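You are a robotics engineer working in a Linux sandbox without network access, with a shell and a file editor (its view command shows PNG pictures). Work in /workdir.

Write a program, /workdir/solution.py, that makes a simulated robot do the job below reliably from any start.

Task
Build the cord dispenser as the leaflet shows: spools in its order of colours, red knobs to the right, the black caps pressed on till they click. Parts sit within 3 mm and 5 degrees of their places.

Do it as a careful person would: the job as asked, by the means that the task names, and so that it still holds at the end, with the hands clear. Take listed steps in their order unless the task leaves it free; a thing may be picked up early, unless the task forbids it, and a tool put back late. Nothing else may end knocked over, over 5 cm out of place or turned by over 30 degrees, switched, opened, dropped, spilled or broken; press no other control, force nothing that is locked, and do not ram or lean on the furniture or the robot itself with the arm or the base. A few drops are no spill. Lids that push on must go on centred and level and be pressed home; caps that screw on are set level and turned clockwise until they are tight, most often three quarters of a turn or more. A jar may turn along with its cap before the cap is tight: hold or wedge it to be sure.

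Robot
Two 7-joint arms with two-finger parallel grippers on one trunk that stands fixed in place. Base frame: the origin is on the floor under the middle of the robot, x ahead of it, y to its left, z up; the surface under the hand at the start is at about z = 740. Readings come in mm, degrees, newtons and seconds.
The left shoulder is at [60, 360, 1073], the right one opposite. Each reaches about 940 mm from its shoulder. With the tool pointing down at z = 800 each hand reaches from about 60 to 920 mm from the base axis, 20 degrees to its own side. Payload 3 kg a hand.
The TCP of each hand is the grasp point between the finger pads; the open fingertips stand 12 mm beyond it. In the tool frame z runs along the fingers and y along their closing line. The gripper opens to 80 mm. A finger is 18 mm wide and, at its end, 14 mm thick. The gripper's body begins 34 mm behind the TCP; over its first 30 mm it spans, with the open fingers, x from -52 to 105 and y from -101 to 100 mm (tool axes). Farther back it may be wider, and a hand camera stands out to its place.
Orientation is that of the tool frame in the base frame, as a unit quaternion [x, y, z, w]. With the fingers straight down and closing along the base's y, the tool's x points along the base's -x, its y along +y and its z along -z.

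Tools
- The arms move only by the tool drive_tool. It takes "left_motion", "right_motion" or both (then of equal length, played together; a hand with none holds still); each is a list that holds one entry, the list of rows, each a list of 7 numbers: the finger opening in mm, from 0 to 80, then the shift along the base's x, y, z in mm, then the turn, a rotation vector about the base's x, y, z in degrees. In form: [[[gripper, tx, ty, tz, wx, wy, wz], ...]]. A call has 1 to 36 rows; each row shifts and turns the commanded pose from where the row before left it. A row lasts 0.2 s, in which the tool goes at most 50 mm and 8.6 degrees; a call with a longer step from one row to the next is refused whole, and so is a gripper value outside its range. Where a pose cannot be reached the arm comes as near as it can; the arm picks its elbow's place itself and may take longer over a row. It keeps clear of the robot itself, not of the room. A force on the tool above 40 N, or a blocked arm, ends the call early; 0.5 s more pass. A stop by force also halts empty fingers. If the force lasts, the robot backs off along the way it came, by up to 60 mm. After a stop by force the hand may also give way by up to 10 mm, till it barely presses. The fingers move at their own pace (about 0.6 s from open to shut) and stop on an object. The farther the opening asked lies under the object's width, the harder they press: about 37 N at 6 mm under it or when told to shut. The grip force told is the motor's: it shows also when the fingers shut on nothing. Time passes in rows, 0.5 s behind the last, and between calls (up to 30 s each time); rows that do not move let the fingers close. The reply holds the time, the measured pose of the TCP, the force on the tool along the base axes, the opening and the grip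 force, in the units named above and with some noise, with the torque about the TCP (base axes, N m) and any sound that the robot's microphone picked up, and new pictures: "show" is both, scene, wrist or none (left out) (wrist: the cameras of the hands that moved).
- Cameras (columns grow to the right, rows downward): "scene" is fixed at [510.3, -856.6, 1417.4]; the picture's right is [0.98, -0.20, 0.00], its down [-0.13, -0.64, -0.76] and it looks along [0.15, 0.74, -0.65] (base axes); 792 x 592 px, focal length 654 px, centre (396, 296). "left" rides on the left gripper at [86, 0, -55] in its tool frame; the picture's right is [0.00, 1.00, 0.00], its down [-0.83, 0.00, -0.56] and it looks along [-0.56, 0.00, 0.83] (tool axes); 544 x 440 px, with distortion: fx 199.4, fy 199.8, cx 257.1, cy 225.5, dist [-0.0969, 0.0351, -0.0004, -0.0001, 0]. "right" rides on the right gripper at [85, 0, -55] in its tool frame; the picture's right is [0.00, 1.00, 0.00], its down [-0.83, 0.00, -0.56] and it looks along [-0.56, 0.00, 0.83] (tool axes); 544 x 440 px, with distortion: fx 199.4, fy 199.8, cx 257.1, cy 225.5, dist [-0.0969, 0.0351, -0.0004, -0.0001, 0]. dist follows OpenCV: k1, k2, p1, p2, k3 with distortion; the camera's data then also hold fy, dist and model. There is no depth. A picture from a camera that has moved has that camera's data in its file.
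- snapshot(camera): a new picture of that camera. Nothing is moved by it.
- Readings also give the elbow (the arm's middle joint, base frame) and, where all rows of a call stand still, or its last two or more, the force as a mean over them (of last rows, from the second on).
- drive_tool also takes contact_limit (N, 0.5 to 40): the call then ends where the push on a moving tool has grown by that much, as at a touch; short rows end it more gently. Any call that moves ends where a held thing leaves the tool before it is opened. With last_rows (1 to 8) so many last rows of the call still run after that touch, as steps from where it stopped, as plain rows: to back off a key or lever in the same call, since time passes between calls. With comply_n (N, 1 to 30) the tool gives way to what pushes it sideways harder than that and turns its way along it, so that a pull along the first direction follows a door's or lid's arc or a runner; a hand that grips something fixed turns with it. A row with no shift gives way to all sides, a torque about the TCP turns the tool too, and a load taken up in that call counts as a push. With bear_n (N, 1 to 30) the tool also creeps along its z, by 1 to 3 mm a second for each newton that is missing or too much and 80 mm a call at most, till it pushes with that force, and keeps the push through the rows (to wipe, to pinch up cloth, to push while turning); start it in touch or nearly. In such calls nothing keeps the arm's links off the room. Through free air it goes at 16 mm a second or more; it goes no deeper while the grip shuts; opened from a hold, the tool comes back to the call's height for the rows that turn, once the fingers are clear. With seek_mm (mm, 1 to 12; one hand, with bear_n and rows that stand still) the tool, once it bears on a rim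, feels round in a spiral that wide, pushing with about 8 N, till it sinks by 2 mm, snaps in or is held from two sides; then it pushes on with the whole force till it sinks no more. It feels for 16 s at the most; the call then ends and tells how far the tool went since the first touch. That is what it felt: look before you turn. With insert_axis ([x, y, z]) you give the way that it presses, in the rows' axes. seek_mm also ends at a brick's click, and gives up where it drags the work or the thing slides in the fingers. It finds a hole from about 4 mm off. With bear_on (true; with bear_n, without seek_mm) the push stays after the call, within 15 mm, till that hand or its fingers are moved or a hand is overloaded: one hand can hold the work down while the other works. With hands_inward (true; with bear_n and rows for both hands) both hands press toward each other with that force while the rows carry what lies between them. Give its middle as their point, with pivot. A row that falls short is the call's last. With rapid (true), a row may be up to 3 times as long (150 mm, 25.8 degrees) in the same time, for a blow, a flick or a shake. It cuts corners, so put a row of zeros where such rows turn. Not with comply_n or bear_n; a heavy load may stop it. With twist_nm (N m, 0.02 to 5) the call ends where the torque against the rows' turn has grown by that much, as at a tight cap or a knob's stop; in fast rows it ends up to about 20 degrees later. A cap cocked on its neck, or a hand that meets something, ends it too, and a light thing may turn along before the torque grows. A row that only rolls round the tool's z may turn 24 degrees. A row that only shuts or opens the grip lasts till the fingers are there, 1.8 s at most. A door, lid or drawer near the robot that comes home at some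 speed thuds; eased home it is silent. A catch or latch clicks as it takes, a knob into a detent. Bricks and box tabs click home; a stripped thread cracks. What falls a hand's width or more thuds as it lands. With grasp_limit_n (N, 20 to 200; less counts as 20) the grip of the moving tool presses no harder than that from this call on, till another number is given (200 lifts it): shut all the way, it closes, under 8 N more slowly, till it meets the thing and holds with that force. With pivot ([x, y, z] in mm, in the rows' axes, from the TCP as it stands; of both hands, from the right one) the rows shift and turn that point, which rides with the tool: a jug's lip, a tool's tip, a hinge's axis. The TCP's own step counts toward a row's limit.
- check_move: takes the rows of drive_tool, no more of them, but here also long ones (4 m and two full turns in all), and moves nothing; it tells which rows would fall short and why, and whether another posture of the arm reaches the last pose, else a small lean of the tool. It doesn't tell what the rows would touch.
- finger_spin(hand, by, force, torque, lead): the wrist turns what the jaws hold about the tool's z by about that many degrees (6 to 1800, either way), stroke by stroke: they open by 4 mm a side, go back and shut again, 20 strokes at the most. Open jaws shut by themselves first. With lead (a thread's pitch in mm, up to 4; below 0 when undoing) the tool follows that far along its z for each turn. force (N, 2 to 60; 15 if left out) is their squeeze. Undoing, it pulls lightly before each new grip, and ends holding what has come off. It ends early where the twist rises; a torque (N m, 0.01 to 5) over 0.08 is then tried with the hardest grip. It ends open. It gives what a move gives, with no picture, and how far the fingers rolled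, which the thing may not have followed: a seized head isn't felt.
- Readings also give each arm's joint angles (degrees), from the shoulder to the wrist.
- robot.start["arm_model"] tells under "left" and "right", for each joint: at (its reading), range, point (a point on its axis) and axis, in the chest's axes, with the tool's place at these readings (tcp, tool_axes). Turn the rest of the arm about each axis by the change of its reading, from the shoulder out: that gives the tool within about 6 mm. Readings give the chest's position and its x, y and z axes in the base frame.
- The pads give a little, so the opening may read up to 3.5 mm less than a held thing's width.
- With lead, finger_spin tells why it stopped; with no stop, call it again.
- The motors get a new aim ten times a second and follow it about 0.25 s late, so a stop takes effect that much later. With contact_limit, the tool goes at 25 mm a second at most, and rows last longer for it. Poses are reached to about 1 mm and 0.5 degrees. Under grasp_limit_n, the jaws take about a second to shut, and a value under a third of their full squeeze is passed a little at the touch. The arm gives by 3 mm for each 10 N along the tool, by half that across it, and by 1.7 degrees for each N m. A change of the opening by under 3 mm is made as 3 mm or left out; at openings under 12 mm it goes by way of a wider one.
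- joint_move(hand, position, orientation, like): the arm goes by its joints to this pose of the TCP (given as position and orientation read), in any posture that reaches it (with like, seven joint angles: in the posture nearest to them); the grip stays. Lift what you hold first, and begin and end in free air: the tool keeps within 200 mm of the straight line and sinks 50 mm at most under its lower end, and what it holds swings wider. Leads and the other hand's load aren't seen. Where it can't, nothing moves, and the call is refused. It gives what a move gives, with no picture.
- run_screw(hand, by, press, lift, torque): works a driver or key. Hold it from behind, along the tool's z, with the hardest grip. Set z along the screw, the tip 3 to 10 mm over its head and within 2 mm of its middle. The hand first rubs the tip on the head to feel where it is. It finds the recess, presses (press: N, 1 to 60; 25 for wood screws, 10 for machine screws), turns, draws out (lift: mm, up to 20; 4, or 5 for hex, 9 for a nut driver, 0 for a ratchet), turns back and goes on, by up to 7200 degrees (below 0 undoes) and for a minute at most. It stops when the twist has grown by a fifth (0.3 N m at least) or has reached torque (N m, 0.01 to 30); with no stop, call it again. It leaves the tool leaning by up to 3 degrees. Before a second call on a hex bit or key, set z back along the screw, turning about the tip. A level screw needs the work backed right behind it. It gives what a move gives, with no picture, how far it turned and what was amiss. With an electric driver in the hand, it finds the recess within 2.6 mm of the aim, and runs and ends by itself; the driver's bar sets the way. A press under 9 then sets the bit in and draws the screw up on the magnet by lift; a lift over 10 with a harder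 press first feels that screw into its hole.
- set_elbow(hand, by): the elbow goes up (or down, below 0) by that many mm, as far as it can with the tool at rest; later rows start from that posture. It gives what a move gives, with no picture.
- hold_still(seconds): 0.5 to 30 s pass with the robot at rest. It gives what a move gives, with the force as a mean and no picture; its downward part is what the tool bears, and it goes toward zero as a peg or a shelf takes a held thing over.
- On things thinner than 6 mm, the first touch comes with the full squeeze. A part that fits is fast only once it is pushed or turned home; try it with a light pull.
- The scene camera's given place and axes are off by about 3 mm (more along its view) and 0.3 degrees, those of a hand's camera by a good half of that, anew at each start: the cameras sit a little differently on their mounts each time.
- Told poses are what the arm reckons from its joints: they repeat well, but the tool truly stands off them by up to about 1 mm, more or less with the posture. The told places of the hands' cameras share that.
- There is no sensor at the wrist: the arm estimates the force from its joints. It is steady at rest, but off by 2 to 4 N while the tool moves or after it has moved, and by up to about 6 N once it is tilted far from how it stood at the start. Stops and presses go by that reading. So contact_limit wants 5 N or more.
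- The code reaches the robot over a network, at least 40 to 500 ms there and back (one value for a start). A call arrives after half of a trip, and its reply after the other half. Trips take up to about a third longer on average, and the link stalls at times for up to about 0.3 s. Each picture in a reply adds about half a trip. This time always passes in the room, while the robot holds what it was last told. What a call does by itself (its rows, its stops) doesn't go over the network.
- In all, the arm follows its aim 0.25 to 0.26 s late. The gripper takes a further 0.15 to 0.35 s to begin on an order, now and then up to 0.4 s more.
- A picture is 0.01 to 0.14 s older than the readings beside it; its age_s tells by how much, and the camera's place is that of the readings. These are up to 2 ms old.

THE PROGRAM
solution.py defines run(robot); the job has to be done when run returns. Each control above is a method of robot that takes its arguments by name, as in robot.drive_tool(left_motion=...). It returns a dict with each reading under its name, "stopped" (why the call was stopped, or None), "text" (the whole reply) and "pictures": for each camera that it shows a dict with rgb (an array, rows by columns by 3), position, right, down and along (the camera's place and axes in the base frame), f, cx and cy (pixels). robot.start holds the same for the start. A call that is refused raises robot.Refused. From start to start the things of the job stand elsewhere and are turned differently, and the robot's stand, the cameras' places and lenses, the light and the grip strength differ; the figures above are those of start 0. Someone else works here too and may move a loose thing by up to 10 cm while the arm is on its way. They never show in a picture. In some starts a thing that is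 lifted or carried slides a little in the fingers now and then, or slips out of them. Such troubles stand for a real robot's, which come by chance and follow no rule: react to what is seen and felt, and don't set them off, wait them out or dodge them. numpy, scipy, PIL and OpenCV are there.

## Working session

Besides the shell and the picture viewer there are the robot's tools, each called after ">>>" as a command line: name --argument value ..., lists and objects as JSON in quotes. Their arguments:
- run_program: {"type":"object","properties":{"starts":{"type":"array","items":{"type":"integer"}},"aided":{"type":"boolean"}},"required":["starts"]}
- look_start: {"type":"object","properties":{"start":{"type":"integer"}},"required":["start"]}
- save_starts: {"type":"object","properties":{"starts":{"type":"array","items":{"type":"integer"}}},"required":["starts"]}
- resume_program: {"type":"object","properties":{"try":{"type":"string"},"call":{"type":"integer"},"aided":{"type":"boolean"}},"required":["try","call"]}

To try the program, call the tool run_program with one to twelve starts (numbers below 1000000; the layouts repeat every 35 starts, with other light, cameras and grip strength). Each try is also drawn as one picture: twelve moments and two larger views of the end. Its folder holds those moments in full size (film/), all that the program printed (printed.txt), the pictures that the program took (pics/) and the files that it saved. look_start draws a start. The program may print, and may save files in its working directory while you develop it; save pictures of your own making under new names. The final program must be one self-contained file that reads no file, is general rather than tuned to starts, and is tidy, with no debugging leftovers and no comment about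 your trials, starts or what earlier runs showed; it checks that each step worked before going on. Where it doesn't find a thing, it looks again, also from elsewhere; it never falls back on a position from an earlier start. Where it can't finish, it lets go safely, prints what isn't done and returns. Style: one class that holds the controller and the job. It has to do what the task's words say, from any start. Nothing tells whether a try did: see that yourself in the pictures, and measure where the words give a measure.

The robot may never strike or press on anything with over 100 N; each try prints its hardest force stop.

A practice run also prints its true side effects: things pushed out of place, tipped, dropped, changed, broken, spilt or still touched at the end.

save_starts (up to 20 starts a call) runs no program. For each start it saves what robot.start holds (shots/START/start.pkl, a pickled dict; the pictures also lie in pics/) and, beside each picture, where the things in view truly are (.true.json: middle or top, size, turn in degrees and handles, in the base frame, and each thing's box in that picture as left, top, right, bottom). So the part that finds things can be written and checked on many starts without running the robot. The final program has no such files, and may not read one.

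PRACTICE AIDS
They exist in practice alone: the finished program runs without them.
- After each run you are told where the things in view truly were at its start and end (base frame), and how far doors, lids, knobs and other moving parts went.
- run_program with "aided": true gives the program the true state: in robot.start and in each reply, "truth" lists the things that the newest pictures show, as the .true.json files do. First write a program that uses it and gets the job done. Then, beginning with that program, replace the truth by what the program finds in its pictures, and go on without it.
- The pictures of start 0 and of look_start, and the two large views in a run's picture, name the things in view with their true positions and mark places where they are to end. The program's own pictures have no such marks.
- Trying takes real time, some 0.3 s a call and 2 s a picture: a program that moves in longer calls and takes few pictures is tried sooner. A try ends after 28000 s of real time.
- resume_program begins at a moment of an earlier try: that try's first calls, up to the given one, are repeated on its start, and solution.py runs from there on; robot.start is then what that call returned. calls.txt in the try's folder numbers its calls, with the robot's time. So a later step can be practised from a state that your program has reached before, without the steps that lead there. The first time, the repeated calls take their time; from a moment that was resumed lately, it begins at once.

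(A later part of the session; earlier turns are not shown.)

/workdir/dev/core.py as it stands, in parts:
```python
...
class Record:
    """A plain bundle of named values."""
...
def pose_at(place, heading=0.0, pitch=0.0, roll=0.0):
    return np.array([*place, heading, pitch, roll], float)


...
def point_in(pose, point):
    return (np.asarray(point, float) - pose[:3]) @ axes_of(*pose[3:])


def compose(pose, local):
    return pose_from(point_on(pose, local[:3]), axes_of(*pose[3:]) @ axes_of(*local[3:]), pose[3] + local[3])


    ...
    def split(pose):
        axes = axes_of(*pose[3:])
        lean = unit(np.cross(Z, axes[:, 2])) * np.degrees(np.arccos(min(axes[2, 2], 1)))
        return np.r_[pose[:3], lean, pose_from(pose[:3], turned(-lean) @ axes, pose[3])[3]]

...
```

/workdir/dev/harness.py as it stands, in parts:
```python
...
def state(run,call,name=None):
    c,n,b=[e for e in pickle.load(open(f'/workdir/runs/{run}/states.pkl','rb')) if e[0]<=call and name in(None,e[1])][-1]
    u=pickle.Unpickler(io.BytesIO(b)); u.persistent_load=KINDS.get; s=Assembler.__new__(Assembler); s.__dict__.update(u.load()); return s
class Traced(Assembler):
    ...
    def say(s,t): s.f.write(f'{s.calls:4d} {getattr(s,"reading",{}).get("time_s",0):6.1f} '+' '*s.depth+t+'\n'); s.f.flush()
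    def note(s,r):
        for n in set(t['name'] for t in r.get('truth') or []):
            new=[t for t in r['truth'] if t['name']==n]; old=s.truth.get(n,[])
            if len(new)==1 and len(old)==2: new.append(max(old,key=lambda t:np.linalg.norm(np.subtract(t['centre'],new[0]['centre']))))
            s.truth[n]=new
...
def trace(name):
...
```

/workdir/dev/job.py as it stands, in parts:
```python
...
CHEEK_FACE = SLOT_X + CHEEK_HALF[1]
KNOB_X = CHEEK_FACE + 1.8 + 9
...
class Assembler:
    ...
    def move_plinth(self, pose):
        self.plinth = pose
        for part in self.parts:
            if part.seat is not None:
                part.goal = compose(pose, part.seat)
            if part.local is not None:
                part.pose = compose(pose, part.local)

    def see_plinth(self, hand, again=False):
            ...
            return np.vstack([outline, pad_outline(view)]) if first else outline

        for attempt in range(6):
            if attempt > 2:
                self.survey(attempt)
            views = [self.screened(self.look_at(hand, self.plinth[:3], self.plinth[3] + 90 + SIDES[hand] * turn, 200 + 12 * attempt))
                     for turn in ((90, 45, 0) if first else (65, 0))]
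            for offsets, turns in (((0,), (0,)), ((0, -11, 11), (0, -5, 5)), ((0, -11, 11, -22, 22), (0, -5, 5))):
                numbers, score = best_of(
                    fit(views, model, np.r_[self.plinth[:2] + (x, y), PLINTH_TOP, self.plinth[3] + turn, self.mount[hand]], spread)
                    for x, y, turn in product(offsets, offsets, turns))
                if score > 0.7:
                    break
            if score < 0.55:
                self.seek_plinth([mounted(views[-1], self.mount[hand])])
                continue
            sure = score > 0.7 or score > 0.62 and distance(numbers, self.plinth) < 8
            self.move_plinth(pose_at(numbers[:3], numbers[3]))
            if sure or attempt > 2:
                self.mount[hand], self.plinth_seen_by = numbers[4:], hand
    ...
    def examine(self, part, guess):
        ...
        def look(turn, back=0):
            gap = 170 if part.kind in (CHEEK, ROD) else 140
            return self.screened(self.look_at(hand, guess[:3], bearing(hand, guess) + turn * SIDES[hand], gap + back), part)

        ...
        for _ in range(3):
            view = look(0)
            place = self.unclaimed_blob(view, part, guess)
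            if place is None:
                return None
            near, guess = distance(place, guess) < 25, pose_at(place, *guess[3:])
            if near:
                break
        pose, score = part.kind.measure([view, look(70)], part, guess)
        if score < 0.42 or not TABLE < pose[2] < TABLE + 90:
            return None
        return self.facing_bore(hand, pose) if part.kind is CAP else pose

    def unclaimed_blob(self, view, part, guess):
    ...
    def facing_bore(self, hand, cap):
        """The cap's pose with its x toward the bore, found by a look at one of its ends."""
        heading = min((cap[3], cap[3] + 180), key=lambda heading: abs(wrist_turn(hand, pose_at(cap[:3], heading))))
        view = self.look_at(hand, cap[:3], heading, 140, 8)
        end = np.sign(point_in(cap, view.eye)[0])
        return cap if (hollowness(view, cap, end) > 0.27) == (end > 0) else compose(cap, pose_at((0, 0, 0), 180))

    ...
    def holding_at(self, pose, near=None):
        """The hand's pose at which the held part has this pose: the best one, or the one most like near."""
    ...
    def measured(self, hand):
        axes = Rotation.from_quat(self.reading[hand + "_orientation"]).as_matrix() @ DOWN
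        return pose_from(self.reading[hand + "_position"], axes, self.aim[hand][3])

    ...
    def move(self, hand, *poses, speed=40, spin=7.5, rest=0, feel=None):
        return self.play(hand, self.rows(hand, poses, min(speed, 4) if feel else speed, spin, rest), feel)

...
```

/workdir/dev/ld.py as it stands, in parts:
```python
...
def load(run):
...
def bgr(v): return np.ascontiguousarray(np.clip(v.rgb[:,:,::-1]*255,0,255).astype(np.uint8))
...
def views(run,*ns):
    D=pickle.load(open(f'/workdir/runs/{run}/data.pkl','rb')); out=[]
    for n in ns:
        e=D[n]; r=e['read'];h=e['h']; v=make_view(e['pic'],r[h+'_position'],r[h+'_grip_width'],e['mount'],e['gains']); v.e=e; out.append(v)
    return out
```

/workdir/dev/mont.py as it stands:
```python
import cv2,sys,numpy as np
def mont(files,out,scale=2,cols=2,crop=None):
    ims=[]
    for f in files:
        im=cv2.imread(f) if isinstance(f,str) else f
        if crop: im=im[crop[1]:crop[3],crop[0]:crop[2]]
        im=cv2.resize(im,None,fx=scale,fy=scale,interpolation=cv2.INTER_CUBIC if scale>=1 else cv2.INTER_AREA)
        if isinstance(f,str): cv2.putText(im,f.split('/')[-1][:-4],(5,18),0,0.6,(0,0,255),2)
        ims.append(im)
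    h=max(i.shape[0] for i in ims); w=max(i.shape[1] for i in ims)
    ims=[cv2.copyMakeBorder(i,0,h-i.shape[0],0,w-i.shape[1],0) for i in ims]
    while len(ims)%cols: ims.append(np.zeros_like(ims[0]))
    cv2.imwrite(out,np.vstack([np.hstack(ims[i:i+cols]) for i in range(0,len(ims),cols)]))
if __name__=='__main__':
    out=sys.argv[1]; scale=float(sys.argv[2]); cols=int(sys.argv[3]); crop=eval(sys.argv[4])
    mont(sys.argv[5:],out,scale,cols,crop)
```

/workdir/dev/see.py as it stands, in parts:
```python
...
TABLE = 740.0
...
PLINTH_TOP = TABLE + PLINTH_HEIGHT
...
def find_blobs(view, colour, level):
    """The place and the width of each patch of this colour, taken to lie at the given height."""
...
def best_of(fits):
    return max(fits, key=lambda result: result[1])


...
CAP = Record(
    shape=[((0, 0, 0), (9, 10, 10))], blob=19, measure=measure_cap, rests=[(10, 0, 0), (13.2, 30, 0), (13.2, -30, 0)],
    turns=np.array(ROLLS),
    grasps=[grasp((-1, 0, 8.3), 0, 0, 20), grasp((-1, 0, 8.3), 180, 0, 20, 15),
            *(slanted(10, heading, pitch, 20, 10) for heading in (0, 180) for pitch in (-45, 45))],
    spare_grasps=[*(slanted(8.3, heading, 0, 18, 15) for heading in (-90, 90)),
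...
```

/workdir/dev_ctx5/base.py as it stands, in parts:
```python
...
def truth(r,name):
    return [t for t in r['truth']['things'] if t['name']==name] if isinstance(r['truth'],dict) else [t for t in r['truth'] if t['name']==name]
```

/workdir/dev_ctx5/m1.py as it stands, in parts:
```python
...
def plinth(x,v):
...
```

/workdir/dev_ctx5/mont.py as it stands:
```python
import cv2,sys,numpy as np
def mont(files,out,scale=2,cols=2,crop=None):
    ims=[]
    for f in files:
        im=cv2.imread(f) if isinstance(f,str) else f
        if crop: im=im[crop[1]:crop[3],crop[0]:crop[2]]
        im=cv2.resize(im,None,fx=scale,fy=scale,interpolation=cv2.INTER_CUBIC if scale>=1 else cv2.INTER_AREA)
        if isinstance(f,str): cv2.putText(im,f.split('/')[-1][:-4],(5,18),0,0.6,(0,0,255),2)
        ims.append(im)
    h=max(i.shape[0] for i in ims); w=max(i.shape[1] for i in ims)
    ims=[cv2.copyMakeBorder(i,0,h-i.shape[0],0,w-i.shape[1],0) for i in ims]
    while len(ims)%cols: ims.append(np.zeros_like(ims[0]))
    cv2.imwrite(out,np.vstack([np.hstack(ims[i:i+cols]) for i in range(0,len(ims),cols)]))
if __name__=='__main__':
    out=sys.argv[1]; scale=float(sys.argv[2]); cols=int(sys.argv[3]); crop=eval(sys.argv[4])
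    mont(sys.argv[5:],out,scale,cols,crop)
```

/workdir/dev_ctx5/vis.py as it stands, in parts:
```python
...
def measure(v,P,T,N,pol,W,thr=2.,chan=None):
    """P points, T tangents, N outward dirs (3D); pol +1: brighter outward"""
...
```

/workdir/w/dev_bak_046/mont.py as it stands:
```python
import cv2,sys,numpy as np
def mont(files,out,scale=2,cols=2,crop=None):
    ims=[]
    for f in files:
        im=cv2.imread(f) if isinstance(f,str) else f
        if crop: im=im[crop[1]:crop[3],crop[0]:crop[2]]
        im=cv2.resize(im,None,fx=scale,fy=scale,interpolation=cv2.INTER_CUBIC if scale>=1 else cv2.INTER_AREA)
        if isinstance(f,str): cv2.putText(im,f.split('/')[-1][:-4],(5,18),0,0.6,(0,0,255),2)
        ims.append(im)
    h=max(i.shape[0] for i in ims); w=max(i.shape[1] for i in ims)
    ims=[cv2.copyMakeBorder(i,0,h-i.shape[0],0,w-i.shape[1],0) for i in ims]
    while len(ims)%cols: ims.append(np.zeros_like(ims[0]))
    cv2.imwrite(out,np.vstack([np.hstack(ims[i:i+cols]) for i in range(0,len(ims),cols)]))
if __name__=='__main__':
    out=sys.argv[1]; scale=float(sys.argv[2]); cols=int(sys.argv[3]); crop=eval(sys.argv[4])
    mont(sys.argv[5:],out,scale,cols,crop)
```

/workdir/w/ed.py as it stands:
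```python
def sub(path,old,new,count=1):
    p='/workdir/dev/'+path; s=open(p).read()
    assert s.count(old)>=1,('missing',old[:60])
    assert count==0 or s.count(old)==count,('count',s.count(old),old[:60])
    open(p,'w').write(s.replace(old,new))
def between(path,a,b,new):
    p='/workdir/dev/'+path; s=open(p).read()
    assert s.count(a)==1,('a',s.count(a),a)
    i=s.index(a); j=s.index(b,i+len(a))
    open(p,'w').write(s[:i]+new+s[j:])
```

View /workdir/w/a.png

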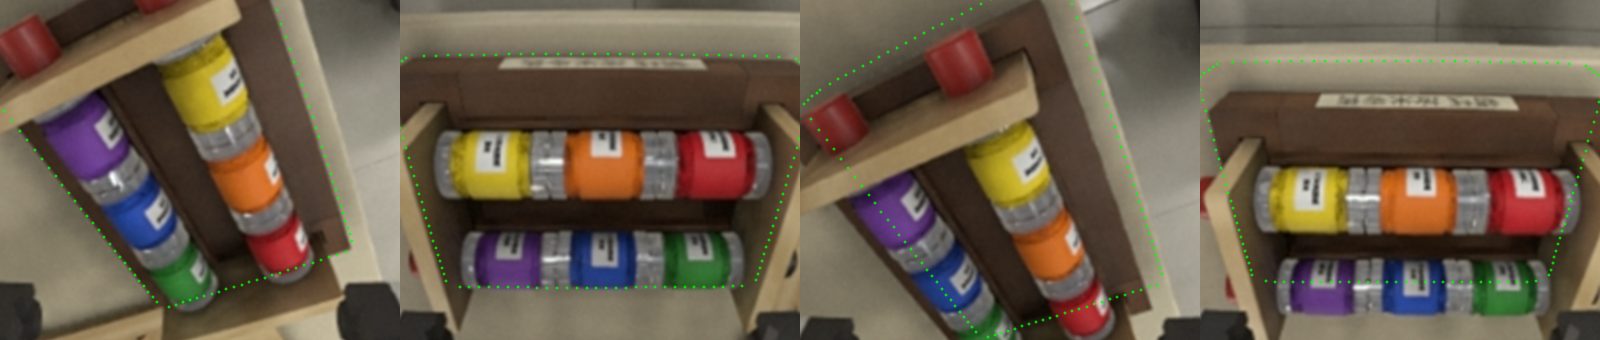

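```bash
cd /workdir/w; n=$(grep -n "v132 v133" ../runs/047_start60/trace.txt | head -1 | cut -d: -f1); sed -n "$n,+14p" ../runs/047_start60/trace.txt | sed 's/  */ /g' | cut -c1-150; cat > q.py <<'EOF'
import sys; sys.path.insert(0,'/workdir/dev')
from ld import *
ims=[]
for v in views('047_start60',134,135,138):
    print(v.e['tag'],v.hand,[(p.round(0),round(w)) for p,w in find_blobs(v,'red',775)])
    ims.append(bgr(v))
cv2.imwrite('a.png',np.hstack(ims))
EOF
python3 q.py
```

```text
 355 1062.3 = [v132 v133] plinth [ 611. -174.7 768.3 -90.5] true-est [-1. 0.7 0.5] red [-45.9 -28. 14.5 0. ] orange [ -0.1 -28. 14.5 0. ] yellow [ 45.
 355 1062.3 locate first rod
 355 1062.3 examine first rod [ 641.6 -254.6 766.6 88.8 0. 0. ]
 358 1075.1 measure [v135 v136] -> [[ 593.7 -259.9 766.6 88.8 0. 0. ] 0.00]
 358 1075.1 survey 0
 359 1079.0 OFF right aim [ 700. -430. 970. 0. -12. 0.] by [-1.7 1.9 -1.5 -0.3 -0.1 -0.2] j [-11. 29. 6. 91. -4. 72. -3.] 
 361 1084.1 measure [v139] -> [[ 579.4 -249.7 764. 0. 0. 0. ] 0.00]
 361 1084.1 measure [v139] -> [[ 580.3 -164.8 764. 0. 0. 0. ] 0.00]
 361 1084.1 measure [v139] -> [[ 580.9 -101. 764. 0. 0. 0. ] 0.00]
 361 1084.1 = [v137 v138 v139]
 361 1084.1 examine first rod [ 579.4 -249.7 764. 0. 0. 0. ]
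 363 1095.3 measure [v140 v141] -> [[ 596.5 -260.8 764. 0. 0. 0. ] 0.00]
 363 1095.3 examine first rod [ 580.3 -164.8 764. 0. 0. 0. ]
 364 1098.4 examine first rod [ 580.9 -101. 764. 0. 0. 0. ]
 366 1103.2 survey 1
examine [ 630.4  -255.5   850.9     9.86   -0.16   -0.25] [(array([ 643., -262.,  775.]), 19), (array([ 586., -106.,  775.]), 29), (array([ 584., -261.,  775.]), 20)]
examine [ 576.3  -262.    851.3    10.32   -0.26   -0.24] [(array([ 645., -261.,  775.]), 18), (array([ 590., -107.,  775.]), 29), (array([ 588., -261.,  775.]), 20)]
survey [700.1  129.6  970.8    0.02 -12.12  -0.13] [(array([ 980., -375.,  775.]), 6), (array([ 964., -322.,  775.]), 5), (array([ 582., -153.,  775.]), 20)]
```

View /workdir/w/a.png

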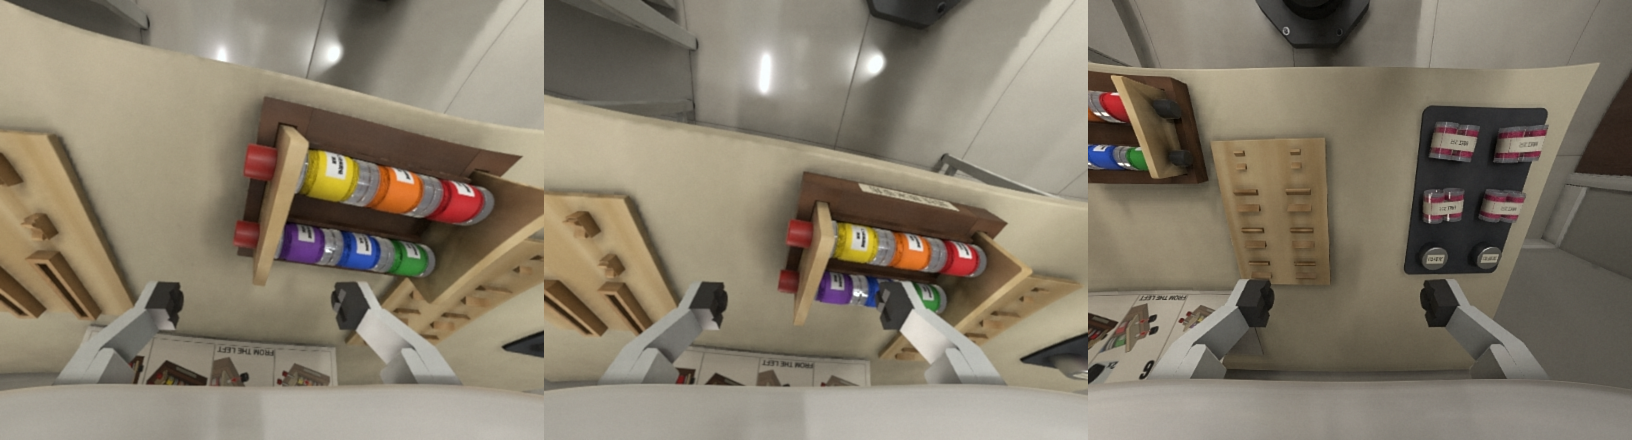

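```bash
cd /workdir/w; cat > e1.py <<'EOF'
from ed import *
sub('job.py','''        pose, score = part.kind.measure([view, look(70)], part, guess)
        if score < 0.42 or not TABLE < pose[2] < TABLE + 90:
            return None
        return self.facing_bore(hand, pose) if part.kind is CAP else pose
''','''        for turn in (70, -60):
            pose, score = part.kind.measure([view, look(turn)], part, guess)
            if score > 0.42 and TABLE < pose[2] < TABLE + 90:
                return self.facing_bore(hand, pose) if part.kind is CAP else pose
        return None
''')
sub('job.py','''                numbers, score = best_of(
                    fit(views, model, np.r_[self.plinth[:2] + (x, y), PLINTH_TOP, self.plinth[3] + turn, self.mount[hand]], spread)
                    for x, y, turn in product(offsets, offsets, turns))
''','''                fits = (fit(views, model, np.r_[self.plinth[:2] + (x, y), PLINTH_TOP, self.plinth[3] + turn, self.mount[hand]], spread)
                        for x, y, turn in product(offsets, offsets, turns))
                numbers, score = best_of((numbers, score * (abs(numbers[2] - PLINTH_TOP) < 4)) for numbers, score in fits)
''')
EOF
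python3 e1.py
cat > rodtr.sh <<'EOF'
#!/bin/bash
awk -v a=$2 -v b=$3 '$1+0>=a && $1+0<=b' /workdir/runs/$1/trace.txt | grep "measure_slide\|held-gripped\|thread\|stopped\|SETBACK\|close_on\|plinth \[" | sed 's/  */ /g; s/stopped in.*//; s/ red \[.*//' | cut -c1-150
EOF
chmod +x rodtr.sh; ./rodtr.sh 047_start58 180 222; echo; ./rodtr.sh 047_start65 204 243;  grep -h "plinth \[" ../runs/04[3467]*/trace.txt | sed 's/.*plinth \[//; s/\].*//' | awk '{print int($3+0.5)}' | sort -n | uniq -c | tr '\n' ' '
```

```text
 192 568.0 measure_slide v74 -> [[ -2.1 -0.3 -6.5 -180.8 -50. 0. ] 0.84]
 192 568.0 = held-gripped [-0. 0.3 -0. -0.5 -0. 0.6] true-est [ 0.7 -0.3 0.9] yaw 180.0 tilt 90
 193 571.2 measure_slide v75 -> [[ -2.1 0.1 -6.5 -180.6 -50. 0. ] 0.73]
 197 577.1 thread second rod 295.80
 199 589.3 right [ 662.1 -203.6 785.6 -89.9 -49.8 0.5] F [-0.6, 1.3, 5.1] w 18.9 
 201 592.4 right [ 662.8 -203.1 783.1 -90.1 -51.2 0.4] F [-1.4, -1.4, 7.6] w 18.6 
 203 595.7 right [ 663.9 -202.8 784.5 -90.5 -49.1 0.6] F [-3.4, -1.0, 3.9] w 18.6 
 205 598.9 right [ 664. -201.6 783.7 -89.2 -50. 0.7] F [-1.8, 1.3, 2.5] w 18.6 
 207 602.3 right [ 663.2 -200.4 783.7 -91.1 -50. 0.5] F [-0.9, 2.1, 2.1] w 18.6 
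 209 605.9 right [ 664.7 -196.4 783.5 -89.1 -50.8 0.5] F [-1.1, -0.1, 3.5] w 18.6 
 211 609.3 right [ 662.9 -194.2 784.1 -91.4 -49.4 0.8] F [0.3, 1.7, 2.4] w 18.6 
 213 612.5 right [ 662.7 -192. 783.8 -91.1 -50.7 0.5] F [-3.2, 0.9, 3.2] w 18.6 
 215 615.9 right [ 664.3 -190.7 784.2 -89.4 -49.4 0.9] F [-1.0, 3.0, 3.9] w 18.6 
 217 619.2 right [ 663.5 -189.5 783.8 -90.4 -51.3 0.5] F [-0.1, 3.6, 1.5] w 18.6 
 219 622.9 right [ 663.6 -185.5 784.7 -89.7 -48.9 0.6] F [-2.0, 0.2, 3.2] w 18.6 
 221 633.4 SETBACK the rod does not go through
 222 636.8 measure_slide v76 -> [[ -2.1 -0.4 -6.5 -179.9 -50. 0. ] 0.61]
 222 636.8 = held-gripped [-0. 0.4 -0. 0.1 -0. -0.1] true-est [-1. -0.4 2.3] yaw -152.0 tilt 88

 208 599.6 = [v80 v81] plinth [645. -73.5 768.8 -90.2] true-est [0. 0.5 0.2]
 215 612.8 measure_slide v82 -> [[ -1.5 -0.2 -7.5 -180.4 -52.3 0. ] 0.47]
 215 612.8 = held-gripped [ 0. 0. 0. 0. 0. -0.] true-est [ 0.4 -1. -4. ] yaw 165.0 tilt 93
 216 615.7 measure_slide v83 -> [[ -1.5 -0.1 -7.6 -180.4 -52.2 0. ] 0.68]
 217 618.5 measure_slide v84 -> [[ -1.4 -0.1 -7.6 -180.3 -52.3 0. ] 0.48]
 217 618.5 = held-gripped [ 0. 0. 0. 0. 0. -0.] true-est [ 0.4 -0.5 -4.1] yaw 165.0 tilt 93
 218 621.4 measure_slide v85 -> [[ -1.5 -0.1 -7.6 -180.4 -52.2 0. ] 0.63]
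 219 624.1 measure_slide v86 -> [[ -1.5 -0.1 -7.6 -180.3 -52.3 0. ] 0.54]
 219 624.1 = held-gripped [ 0. 0. 0. 0. 0. -0.] true-est [-0. -0.6 -4. ] yaw 164.0 tilt 93
 220 627.0 measure_slide v87 -> [[ -1.5 -0.1 -7.6 -180.4 -52.2 0. ] 0.71]
 221 628.5 thread second rod 295.80
 222 632.1 right [ 671.5 -332.4 786.8 -90.4 -49.5 0. ] F [-1.2, 0.5, -0.4] w 18.5 
 224 634.9 right [ 672.8 -331.5 788.7 -90.4 -50. 0.3] F [-0.7, -1.9, -0.2] w 18.5 
 226 637.9 right [ 671.4 -331.1 783.4 -90.1 -49.7 -0.4] F [-0.3, -0.8, -0.7] w 18.5 
 228 641.1 right [ 675.1 -329.7 785.7 -90. -50.2 -0.2] F [-0.8, 0.5, -0.3] w 18.5 
 230 644.2 right [ 669.5 -328.8 785.6 -90.1 -50. 0.3] F [0.2, -0.9, 0.4] w 18.5 
 232 647.3 right [ 674.5 -327. 788.7 -90.4 -49.6 0.1] F [0.9, -0.9, -0.5] w 18.5 
 234 650.7 right [ 669.8 -326.7 783.9 -90. -49.9 0.1] F [0.2, 0.2, -1.3] w 18.5 
 236 653.7 right [ 669.2 -325.4 788.4 -90.2 -49.9 0.1] F [0.2, -2.0, -1.5] w 18.5 
 238 657.1 right [ 675. -324.5 783.5 -90.2 -49.9 0.1] F [0.1, -0.3, 0.2] w 18.5 
 240 660.4 right [ 672.1 -323.7 790.5 -90.1 -50.1 -0.3] F [-0.4, -2.7, -0.5] w 18.5 
 242 663.8 right [ 673.1 -323.6 781.5 -90.1 -49.8 0. ] F [-1.5, -1.5, 0.4] w 18.5 
 243 666.2 SETBACK the rod does not go through
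      1 760      58 767     530 768     134 769      11 770 
```

```bash
cd /workdir/w; ./rodtr.sh 047_start61 195 330 | sed 's/ right \[/ [/' | cut -c1-125; ./rodtr.sh 047_start58 222 275 | cut -c1-125
```

```text
 195 625.8 close_on second rod plan(right [ -7. 0. 3. 180. -50. 0.] at [ 750.7 -463.8 771.9 -89.1 -51.5 -0. ] cost 30)
 204 655.3 = [v69 v70] plinth [669. -44.7 767.6 -90.3] true-est [ 1. -0.3 0.3]
 209 673.1 measure_slide v71 -> [[ -1.7 0. -7.2 -180.3 -52.2 0. ] 0.75]
 209 673.1 = held-gripped [-0.1 -0. -0.5 -0.2 -2. 0.2] true-est [ 1.6 0.3 -1.2] yaw 172.0 tilt 91
 210 676.7 measure_slide v72 -> [[ -1.6 -0.3 -7.3 -180.7 -52.1 0. ] 0.75]
 210 676.7 thread second rod 295.80
 212 689.6 [ 696.6 -160.9 785.6 -90.1 -52. 0.1] F [1.4, -2.2, 4.7] w 18.7 
 214 693.1 [ 696.4 -160.9 784.1 -89.9 -53.4 0.3] F [2.0, -0.7, 4.6] w 18.7 
 216 696.9 [ 696.2 -160.6 784.8 -90.2 -51.2 0.2] F [0.9, -1.9, 3.7] w 18.7 
 218 700.5 [ 697.2 -160. 784. -89.2 -52.3 0.3] F [-0.2, -1.3, 1.2] w 18.7 
 220 704.2 [ 695.8 -158.4 783.9 -91. -52.1 0.3] F [1.5, -0.8, 2.0] w 18.7 
 222 708.1 [ 697.2 -155.3 783.7 -89.6 -53.2 0.3] F [0.4, 0.6, 1.0] w 18.7 
 224 711.9 [ 695.5 -153.3 784.9 -90.6 -51.3 0.3] F [2.5, -0.9, 0.9] w 18.7 
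 226 715.6 [ 695.8 -151.9 783.9 -91. -53.2 -0. ] F [0.0, -0.8, 1.3] w 18.7 
 228 719.3 [ 697.4 -151.2 784.8 -89.4 -51.2 0.6] F [0.5, -1.0, -0.4] w 18.7 
 230 723.1 [ 696. -150.4 783.4 -90.1 -53.6 0.3] F [1.0, -2.0, 1.3] w 18.7 
 232 727.2 [ 696.5 -147.2 785.7 -89.9 -51. 0.1] F [1.1, 0.1, 0.3] w 18.7 
 234 738.2 SETBACK the rod does not go through
 235 742.0 measure_slide v73 -> [[ -1.7 -0.3 -7.2 -180.2 -51.2 0. ] 0.72]
 235 742.0 = held-gripped [-0.1 0.3 -0.5 -0.2 -1. 0.2] true-est [ 0.2 0.1 -0.8] yaw -165.0 tilt 87
 244 764.4 = [v74 v75] plinth [668.4 -29.4 767.6 -90.5] true-est [ 0.6 -0.6 -0.5]
 247 779.3 = [v76 v77] plinth [670.1 -29.7 769.7 -90.6] true-est [-1.1 -0.3 -0.4]
 249 787.9 close_on second rod plan(right [ -7. 0. 3. 180. -50. 0.] at [ 751.1 -463.9 771.7 -89.3 -51. -0. ] cost 30)
 260 820.7 = [v81 v82] plinth [668.5 -29.2 767.5 -90.5] true-est [ 0.5 -0.8 -0.5]
 267 836.7 measure_slide v83 -> [[ -2. -0.1 -8.2 -179.6 -51.3 0. ] 0.86]
 267 836.7 = held-gripped [-0.1 0.1 -0.5 0.3 -1.7 -0.3] true-est [ 0.3 0. -0.8] yaw 173.0 tilt 91
 268 840.3 measure_slide v84 -> [[ -1.6 -0.1 -8.5 -179.4 -51.1 0. ] 0.77]
 268 840.3 thread second rod 295.80
 270 853.3 [ 695.1 -146.7 786.4 -90.8 -51.4 -0.3] F [1.4, -1.0, 0.4] w 18.7 
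 272 857.0 [ 695.3 -146.2 784.3 -91. -52.3 0.2] F [1.0, -0.7, 3.0] w 18.7 
 274 860.5 [ 695.6 -145.8 785.5 -90.4 -50.5 -0.8] F [0.1, -0.2, 3.7] w 18.7 
 276 864.0 [ 695.7 -145.3 784.6 -90.1 -51.2 -0.3] F [0.5, -1.3, 2.2] w 18.7 
 278 867.8 [ 695.1 -144.8 784.9 -91.7 -51. -0.3] F [2.9, 0.0, 2.8] w 18.7 
 280 871.5 [ 696.1 -141.9 783.7 -89.8 -52.7 -0.3] F [0.1, -0.8, 1.8] w 18.7 
 282 875.6 [ 695.3 -139.7 785.9 -91.6 -50.2 -0.2] F [2.1, -0.3, 0.6] w 18.7 
 284 879.5 [ 694.9 -137.8 784.1 -91.8 -52.3 -0.2] F [1.1, -1.0, 1.1] w 18.7 
 286 883.3 [ 696.3 -135.9 785.4 -89.9 -50.3 -0.6] F [1.9, 0.2, 1.5] w 18.7 
 288 887.3 [ 695.8 -132.8 784.1 -90.8 -53.3 -0.3] F [0.5, -0.1, 1.2] w 18.7 
 290 891.5 [ 695.7 -129.7 786.3 -91.1 -49.5 -0.3] F [0.3, -0.9, 1.9] w 18.7 
 292 902.5 SETBACK the rod does not go through
 293 906.5 measure_slide v85 -> [[ -2.4 0. -8. -179.3 -49.6 0. ] 0.89]
 293 906.5 = held-gripped [-0. -0. -0. 0.5 -0. -0.6] true-est [ 0.7 0.6 -2.3] yaw -166.0 tilt 88
 300 926.1 = [v86 v87] plinth [667.5 -12.7 767.5 -90.9] true-est [ 0.5 -0.3 -0.1]
 303 941.1 = [v88 v89] plinth [669.2 -13. 769.7 -91. ] true-est [-1.2 -0. -0. ]
 305 950.1 close_on second rod plan(right [ -7. 0. 3. 180. -50. 0.] at [ 751.4 -464.5 771.8 -89.4 -51. -0. ] cost 30)
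 320 987.4 measure_slide v93 -> [[ -1.9 -0.3 -8.3 -180.4 -51.5 0. ] 0.70]
 320 987.4 = held-gripped [-0.1 0.3 -0.5 -0.2 -1.5 0.3] true-est [ 0.7 0.1 -0.5] yaw 175.0 tilt 91
 321 990.9 measure_slide v94 -> [[ -1.9 -0.1 -8.4 -180.1 -50.8 0. ] 0.69]
 322 993.0 thread second rod 295.80
 329 1026.5 = [v95 v96] plinth [669.7 -12.3 769.9 -90.7] true-est [-1.7 -0.7 -0.3]
 222 636.8 measure_slide v76 -> [[ -2.1 -0.4 -6.5 -179.9 -50. 0. ] 0.61]
 222 636.8 = held-gripped [-0. 0.4 -0. 0.1 -0. -0.1] true-est [-1. -0.4 2.3] yaw -152.0 tilt 88
 231 656.9 = [v77 v78] plinth [637. -70.4 768. -91.4] true-est [ 1. 0.4 -0.6]
 234 675.4 = [v79 v80] plinth [637.4 -69.9 767.7 -91.5] true-est [ 0.6 -0.1 -0.5]
 236 683.3 close_on second rod plan(right [ -7. 0. 3. 180. -50. 0.] at [ 713. -490.2 769.6 -76.4 -50. 0. ] cost 29)
 248 713.0 measure_slide v84 -> [[ -2.4 0. -7.3 -179.8 -50.1 0. ] 0.80]
 248 713.0 = held-gripped [-0. -0. -0. 0.1 -0. -0.1] true-est [ 0.4 -0.1 0.1] yaw 179.0 tilt 90
 249 716.1 measure_slide v85 -> [[ -2.4 -0.1 -7.3 -180. -50.1 0. ] 0.78]
 253 722.0 thread second rod 295.80
 260 752.9 = [v86 v87] plinth [637.5 -69.7 767.7 -91.5] true-est [ 0.5 -0.3 -0.5]
 263 764.9 = [v88 v89] plinth [637.1 -70.3 768. -91.4] true-est [ 0.9 0.3 -0.6]
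 266 777.9 close_on first cap plan(left [-1. 0. 8.3 0. 0. 0. ] at [646.7 159.4 769.4 -85.6 0. 0. ] cost 1)
 272 790.5 = held-gripped [ 0. 0. 0. 0. -0. 0.] true-est [-0.1 -0.1 -0.5] yaw -1.0 tilt 90
```

```bash
cd /workdir/w; cat > thr.py <<'EOF'
import glob,re,sys,numpy as np
for pre in sys.argv[1:]:
  for f in sorted(glob.glob(f'/workdir/runs/{pre}*/trace.txt')):
    L=open(f).read().split('\n'); out=[]
    for i,l in enumerate(L):
        if 'plinth [' in l and 'true-est' in l: P=[float(x) for x in re.search(r'plinth \[([^\]]*)\]',l).group(1).split()]
        if 'back_plinth' in l: row='?'
        if 'put_finger left [-78' in l: row='F' if '-28.00' in l else 'B'
        if 'held-gripped' in l and 'true-est' in l: te=re.search(r'true-est \[([^\]]*)\]',l).group(1).split(); tip=re.search(r'held-gripped \[([^\]]*)\]',l).group(1).split()[4]
        if ' thread ' in l:
            xs=[]; fail=''
            for m in L[i+1:]:
                if 'let_go' in m: break
                if 'SETBACK' in m: fail='FAIL'; break
                if 'stopped' in m: xs.append(-(float(re.search(r'\[([^\]]*)\]',m).group(1).split()[1])+186-P[1]))
            if xs: out.append(f'{l.split()[3][0]}{row} z{P[2]-768:+.1f} e{te[1:]} tip{tip} n{len(xs)} x{xs[0]:.0f}..{xs[-1]:.0f} {fail}'.replace("'",''))
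            else: out.append(f'{l.split()[3][0]}{row}')
    print(f.split('/')[3][2:].replace('_start','.'),' | '.join(out))
EOF
python3 thr.py 033 039 043 044 046 047
```

```text
3.10 fF | sB
3.11 fF | sB
3.12 fF | sB
3.4 fF | sB
3.5 fF | sB
3.6 
3.8 fF | sB
3.9 fF | sB
9.1 fF | sB
9.14 
9.22 fF | sB
9.27 
9.5 fF | sB
9.9 fF | sB z+0.2 e[0.3, 16.7] tip-11.5 n1 x71..71  | sB
3.35 fF | sB
3.37 fF | sB
3.39 fF | sB
3.41 fF z+0.7 e[0.2, 0.4] tip-0. n7 x-72..-83  | fF | sB
3.43 fF | sB
3.45 fF | sB
3.47 fF | sB z+0.8 e[-0.6, 16.1] tip-10.5 n11 x32..-18 FAIL | sB
3.50 fF | sB
4.36 fF | sB
4.38 fF | sB z+0.1 e[0.1, 0.1] tip-0. n11 x88..78 FAIL | sB
4.40 fF | sB z+0.0 e[-0.3, 0.] tip-0. n15 x74..54 FAIL
4.42 fF | sB
4.44 fF | sB
4.46 fF | sB
4.48 fF | sB
4.49 fF | sB
6.40 fF | sB
6.51 fF | sB
6.52 fF | sB
6.53 fF | sB
6.54 fF | sB
6.55 fF | sB
6.56 fF | sB
6.57 fF | sB
7.58 fF | sB z-0.4 e[-0.3, 0.9] tip-0. n11 x-72..-90 FAIL | sB
7.59 fF | sB
7.60 fF | sB
7.61 fF | sB z-0.4 e[0.3, -1.2] tip-2. n11 x-70..-84 FAIL | sB z-0.5 e[0., -0.8] tip-1.7 n11 x-69..-86 FAIL | sB
7.62 fF | sB
7.63 fF | sB
7.64 fB | sF
7.65 fF | sB z+0.8 e[-0.6, -4.] tip0. n11 x73..64 FAIL | sB
7.66 fF | sB
7.67 
```

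```bash
cd /workdir; grep -n "" runs/047_start61/calls.txt | sed -n 209,215p | cut -c1-150; cat > solution.py <<'EOF'
import sys
sys.path.insert(0,'/workdir/dev')
from harness import *
import harness
RUN='047_start61'
def run(robot):
    old=state(RUN,195,'close_on')
    s=Traced.__new__(Traced); s.__dict__.update(old.__dict__)
    s.robot,s.reading,s.f,s.log,s.states,s.depth,s.events=robot,robot.start,open('trace.txt','w'),[],[],0,[]
    e=pickle.load(open(f'/workdir/runs/{RUN}/data.pkl','rb'))[72]
    rod=s.rods[1]; s.move_plinth(e['plinth']); s.aim={'left':pose_at((0,0,0),-90),'right':pose_at((0,0,0),-90)}
    s.aim={h:s.measured(h) for h in HANDS}; s.opening={'left':0,'right':0}
    s.load=Record(hand='right',part=rod,width=20,origin=rod.pose,gripped=e['load']['gripped'],held=e['load']['held'])
    def rod_at(x, offset=(0,0), swing=(0, 0)):
        pivot = pose_at((SLOT_X, *rod.seat[1:3] + offset), 180 + swing[0], swing[1])
        return s.holding_at(compose(s.plinth, compose(pivot, pose_at((SLOT_X - x) * X))), s.aim["right"])
    def tell(tag):
        s.truth={}
        for c in ('scene','left'):
            q=robot.snapshot(camera=c); s.note(q)
        cv2.imwrite(f'left_{tag}.png',q['pictures']['left']['rgb'][...,::-1])
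        s.say(f'{tag} knob {point_in(s.plinth,compose(s.measured("right"),s.load.held)[:3])} F {s.reading["right_force"]} {s.reading["left_force"]}')
        for n,ts in s.truth.items():
            for t in ts:
                if n in('spool rod','dispenser cheek','fern cord spool','dispenser plinth'): s.say(f'    {n} {point_in(s.plinth,t["centre"])} {t["yaw"]} {t["tilt"]} {t.get("foot_top_z")}')
    tell('a')
    s.move('right',rod_at(CHEEK_FACE+ROD_TIP-14),feel=9,rest=2)
    print(s.move('right',rod_at(KNOB_X),feel=9,rest=2)); tell('b')
    print(s.move('right',rod_at(KNOB_X),feel=20,rest=2)); tell('c')
EOF
```

```text
209:209 673.1 s drive_tool
210:210 676.7 s drive_tool
211:211 681.4 s drive_tool
212:212 689.6 s drive_tool
213:213 691.4 s drive_tool
214:214 693.1 s drive_tool
215:215 695.0 s drive_tool
```

>>> resume_program --try "047_start61" --call 210 --aided true

```text
start 61: the program ran to its end; ended at 697 s after 9 calls; force stops 0; side effects: cd cheek2 is still touched; cd rod2 is still touched; picture: runs/048_start61/film.png
truly, at the start (base frame, mm): dispenser plinth middle [769.0, -107.0, 757.0], turned -56.0 degrees; dispenser cheek middle [845.0, -330.0, 781.0], turned -90.0 degrees; dispenser cheek middle [845.0, -410.0, 781.0], turned -90.0 degrees; cherry cord spool middle [817.0, 130.0, 765.0], turned 0.0 degrees; tangerine cord spool middle [755.0, 210.0, 765.0], turned 0.0 degrees; canary cord spool middle [879.0, 130.0, 765.0], turned 0.0 degrees; fern cord spool middle [755.0, 130.0, 765.0], turned 0.0 degrees; cobalt cord spool middle [879.0, 210.0, 765.0], turned 0.0 degrees; iris cord spool middle [817.0, 210.0, 765.0], turned 0.0 degrees; spool rod middle [694.0, -371.0, 767.0], turned 180.0 degrees; spool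 rod middle [749.0, -371.0, 767.0], turned 180.0 degrees; rod cap middle [694.0, 210.0, 761.0], turned 180.0 degrees; rod cap middle [694.0, 130.0, 761.0], turned 180.0 degrees; rubber stamp middle [430.0, -700.0, 839.0], turned -172.0 degrees; calculator middle [400.0, -580.0, 810.0], turned 174.0 degrees; spool board middle [790.0, 170.0, 749.0], turned -90.0 degrees
truly, at the end (base frame, mm): dispenser plinth middle [671.0, -36.0, 757.0], turned -90.0 degrees; dispenser cheek middle [670.0, -110.0, 783.0], turned -90.0 degrees; dispenser cheek middle [671.0, 38.0, 783.0], turned -90.0 degrees; cherry cord spool middle [643.0, 9.0, 783.0], turned 0.0 degrees; tangerine cord spool middle [643.0, -38.0, 783.0], turned 179.0 degrees; canary cord spool middle [643.0, -83.0, 782.0], turned -1.0 degrees; fern cord spool middle [699.0, 10.0, 785.0], turned -13.0 degrees; cobalt cord spool middle [699.0, -35.0, 783.0], turned -3.0 degrees; iris cord spool middle [699.0, -83.0, 782.0], turned -2.0 degrees; spool rod middle [643.0, -40.0, 782.0], turned 180.0 degrees; spool rod middle [699.0, -61.0, 785.0], turned -167.0 degrees; rod cap middle [696.0, 129.0, 761.0], turned -179.0 degrees; spool board middle [790.0, 170.0, 749.0], turned -90.0 degrees; rod board middle [790.0, -370.0, 753.0], turned -90.0 degrees; leaflet middle [1042.0, -81.0, 873.0], turned -87.0 degrees; mat middle [760.0, 472.0, 742.0], turned -90.0 degrees
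False
False
```

```bash
cd /workdir; sed 's/  */ /g' runs/048_start61/trace.txt | cut -c1-130; python3 -c "
import cv2,numpy as np
ims=[cv2.resize(cv2.imread(f'runs/048_start61/left_{t}.png')[130:370,150:390],None,fx=2,fy=2,interpolation=cv2.INTER_CUBIC) for t in 'abc']
cv2.imwrite('w/a.png',np.hstack(ims))"
```

```text
 195 676.7 a knob [295.4 27.5 13.8] F [1.4, -0.9, 1.8] [-0.1, 0.3, -0.4]
 195 676.7 dispenser cheek [75.3 0.4 14.4] -90.0 0 [752.0, 813.0]
 195 676.7 dispenser cheek [-73.7 0.6 15.4] -90.0 1 [752.0, 813.0]
 195 676.7 spool rod [ 4.5 -28. 14.4] 180.0 90 [770.0, 794.0]
 195 676.7 spool rod [209.2 27.1 12.4] -178.0 89 [768.0, 793.0]
 195 676.7 fern cord spool [-44.8 28.8 15.4] 0.0 90 [767.0, 799.0]
 195 676.7 dispenser plinth [ 0.3 1. -10.6] -90.0 0 [740.0, 775.0]
 197 691.0 right [ 698.1 -160.2 785.3 -90. -52. 0.2] F [2.6, 0.4, 5.1] w 18.7 stopped in row 36 (right hand): the force on the too
 197 691.0 b knob [108.7 29.7 14.7] F [2.6, 0.4, 5.1] [-0.9, -1.3, -0.5]
 197 691.0 dispenser cheek [73.3 1.4 15.4] -90.0 1 [752.0, 813.0]
 197 691.0 dispenser cheek [-75.7 1.6 15.4] -90.0 1 [752.0, 813.0]
 197 691.0 spool rod [ 3.5 -27. 14.4] 180.0 90 [770.0, 794.0]
 197 691.0 spool rod [24.2 29.1 17.4] -168.0 87 [769.0, 801.0]
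 197 691.0 fern cord spool [-46.8 28.8 17.4] -11.0 87 [766.0, 803.0]
 197 691.0 dispenser plinth [ -1.7 1. -10.6] -90.0 0 [740.0, 775.0]
 198 695.0 right [ 698.4 -152.6 785.2 -90.6 -51.5 0.4] F [1.6, -1.3, 2.1] w 18.7 stopped in row 7 (right hand): the force on the t
 198 695.0 c knob [101.1 30.1 14.5] F [1.6, -1.3, 2.1] [-1.3, 0.5, 0.3]
 198 695.0 dispenser cheek [66.3 1.3 15.4] -90.0 0 [752.0, 813.0]
 198 695.0 dispenser cheek [-82.7 1.6 15.4] -90.0 1 [752.0, 813.0]
 198 695.0 spool rod [ -3.5 -26. 14.4] 180.0 90 [770.0, 794.0]
 198 695.0 spool rod [16.2 30.1 17.4] -167.0 87 [768.0, 801.0]
 198 695.0 fern cord spool [-54.8 29.7 17.4] -13.0 87 [766.0, 803.0]
 198 695.0 dispenser plinth [ -8.7 2. -10.6] -90.0 0 [740.0, 775.0]
```

View /workdir/w/a.png

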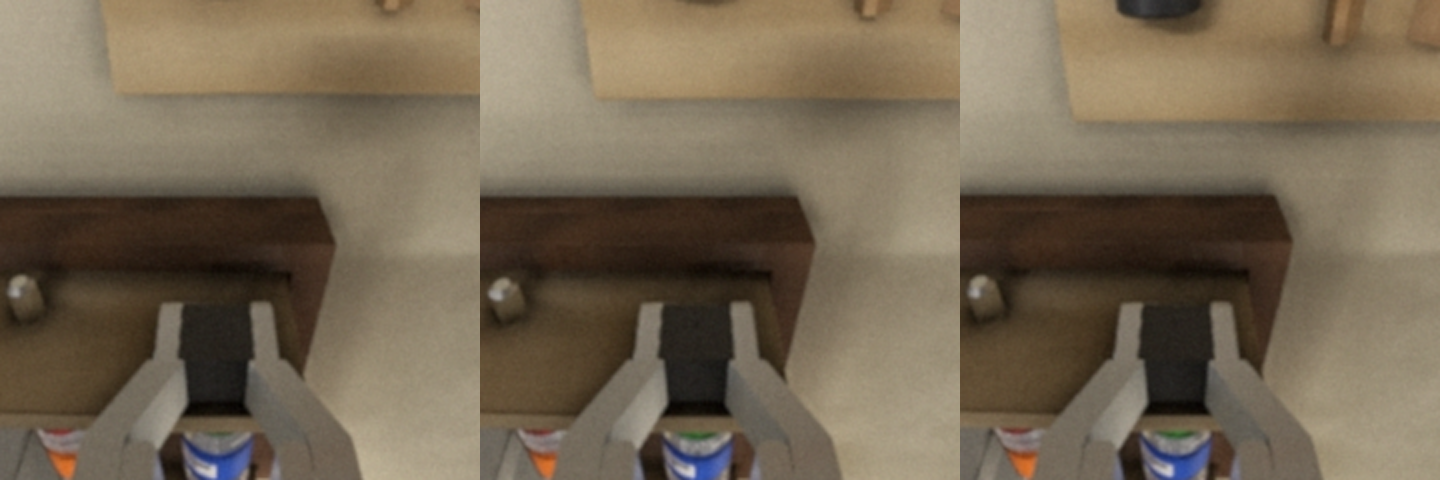

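```bash
cd /workdir; python3 - <<'EOF'
s=open('solution.py').read()
i=s.index("    tell('a')")
open('w/thrbase.py','w').write(s[:i].replace("        cv2.imwrite(f'left_{tag}.png',q['pictures']['left']['rgb'][...,::-1])\n","").replace("('scene','left')","('scene',)").replace("'spool rod','dispenser cheek','fern cord spool','dispenser plinth'","'spool rod','dispenser cheek'"))
open('solution.py','w').write(open('w/thrbase.py').read()+'''    def kx(): return point_in(s.plinth,compose(s.measured("right"),s.load.held)[:3])[0]
    s.move('right',rod_at(CHEEK_FACE+ROD_TIP-14),feel=9,rest=2)
    print(s.move('right',rod_at(KNOB_X),feel=9,rest=2))
    last=((0,0),(0,0))
    for t in (((0,1),(0,-2)),((0,1),(0,-4)),((0,1),(0,-6))):
        x=kx()+5
        s.move('right',rod_at(x,*last),rod_at(x,*t),speed=3,rest=1); last=t; tell(f'{t}')
        r=s.move('right',rod_at(KNOB_X,*t),feel=9,rest=2); print(r,kx())
        if r: break
    tell('end')
''')
EOF
```

```text
(no output)
```

>>> resume_program --try "047_start61" --call 210 --aided true

```text
start 61: the program ran to its end; ended at 696 s after 6 calls; force stops 0; side effects: cd rod2 is still touched; cd cheek2 is still touched; picture: runs/049_start61/film.png
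truly, at the start (base frame, mm): dispenser plinth middle [769.0, -107.0, 757.0], turned -56.0 degrees; dispenser cheek middle [845.0, -330.0, 781.0], turned -90.0 degrees; dispenser cheek middle [845.0, -410.0, 781.0], turned -90.0 degrees; cherry cord spool middle [817.0, 130.0, 765.0], turned 0.0 degrees; tangerine cord spool middle [755.0, 210.0, 765.0], turned 0.0 degrees; canary cord spool middle [879.0, 130.0, 765.0], turned 0.0 degrees; fern cord spool middle [755.0, 130.0, 765.0], turned 0.0 degrees; cobalt cord spool middle [879.0, 210.0, 765.0], turned 0.0 degrees; iris cord spool middle [817.0, 210.0, 765.0], turned 0.0 degrees; spool rod middle [694.0, -371.0, 767.0], turned 180.0 degrees; spool rod middle [749.0, -371.0, 767.0], turned 180.0 degrees; rod cap middle [694.0, 210.0, 761.0], turned 180.0 degrees; rod cap middle [694.0, 130.0, 761.0], turned 180.0 degrees; rubber stamp middle [430.0, -700.0, 839.0], turned -172.0 degrees; calculator middle [400.0, -580.0, 810.0], turned 174.0 degrees; spool board middle [790.0, 170.0, 749.0], turned -90.0 degrees
truly, at the end (base frame, mm): dispenser plinth middle [669.0, -45.0, 757.0], turned -91.0 degrees; dispenser cheek middle [668.0, -119.0, 782.0], turned -91.0 degrees; dispenser cheek middle [670.0, 29.0, 783.0], turned -91.0 degrees; cherry cord spool middle [642.0, 0.0, 782.0], turned -1.0 degrees; tangerine cord spool middle [642.0, -46.0, 783.0], turned 179.0 degrees; canary cord spool middle [641.0, -91.0, 782.0], turned -1.0 degrees; fern cord spool middle [698.0, -2.0, 782.0], turned -1.0 degrees; cobalt cord spool middle [697.0, -47.0, 783.0], turned -1.0 degrees; iris cord spool middle [697.0, -92.0, 782.0], turned -1.0 degrees; spool rod middle [641.0, -49.0, 782.0], turned 180.0 degrees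; spool rod middle [697.0, -49.0, 783.0], turned -179.0 degrees; rod cap middle [696.0, 129.0, 761.0], turned -179.0 degrees; spool board middle [790.0, 170.0, 749.0], turned -90.0 degrees; rod board middle [790.0, -370.0, 753.0], turned -90.0 degrees; leaflet middle [1042.0, -81.0, 873.0], turned -87.0 degrees; mat middle [760.0, 472.0, 742.0], turned -90.0 degrees
False
True 89.45991472640902
```

```bash
cd /workdir; sed 's/  */ /g' runs/049_start61/trace.txt | cut -c1-110
```

```text
 197 689.3 right [ 697.3 -161.5 785.4 -90. -51.9 0.2] F [0.0, -4.2, 3.3] w 18.7 stopped in row 36 (right hand)
 198 691.1 ((0, 1), (0, -2)) knob [115.2 28.1 15.6] F [2.5, 0.0, 2.4] [-0.4, 0.2, -0.5]
 198 691.1 dispenser cheek [75.3 0.4 15.4] -90.0 2 [752.0, 813.0]
 198 691.1 dispenser cheek [-73.7 0.6 15.4] -90.0 0 [752.0, 813.0]
 198 691.1 spool rod [ 5.5 -28. 14.4] 179.0 90 [770.0, 794.0]
 198 691.1 spool rod [29.2 28.2 15.4] -175.0 89 [770.0, 797.0]
 199 694.7 end knob [89.5 28. 16.2] F [2.3, -2.1, 3.7] [-0.3, 0.5, -0.3]
 199 694.7 dispenser cheek [74.3 -0.6 14.4] -91.0 0 [752.0, 813.0]
 199 694.7 dispenser cheek [-73.7 0.6 15.4] -91.0 0 [752.0, 813.0]
 199 694.7 spool rod [ 4.5 -28. 14.4] 180.0 90 [770.0, 794.0]
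 199 694.7 spool rod [ 4.2 28. 15.4] -179.0 90 [770.0, 795.0]
```

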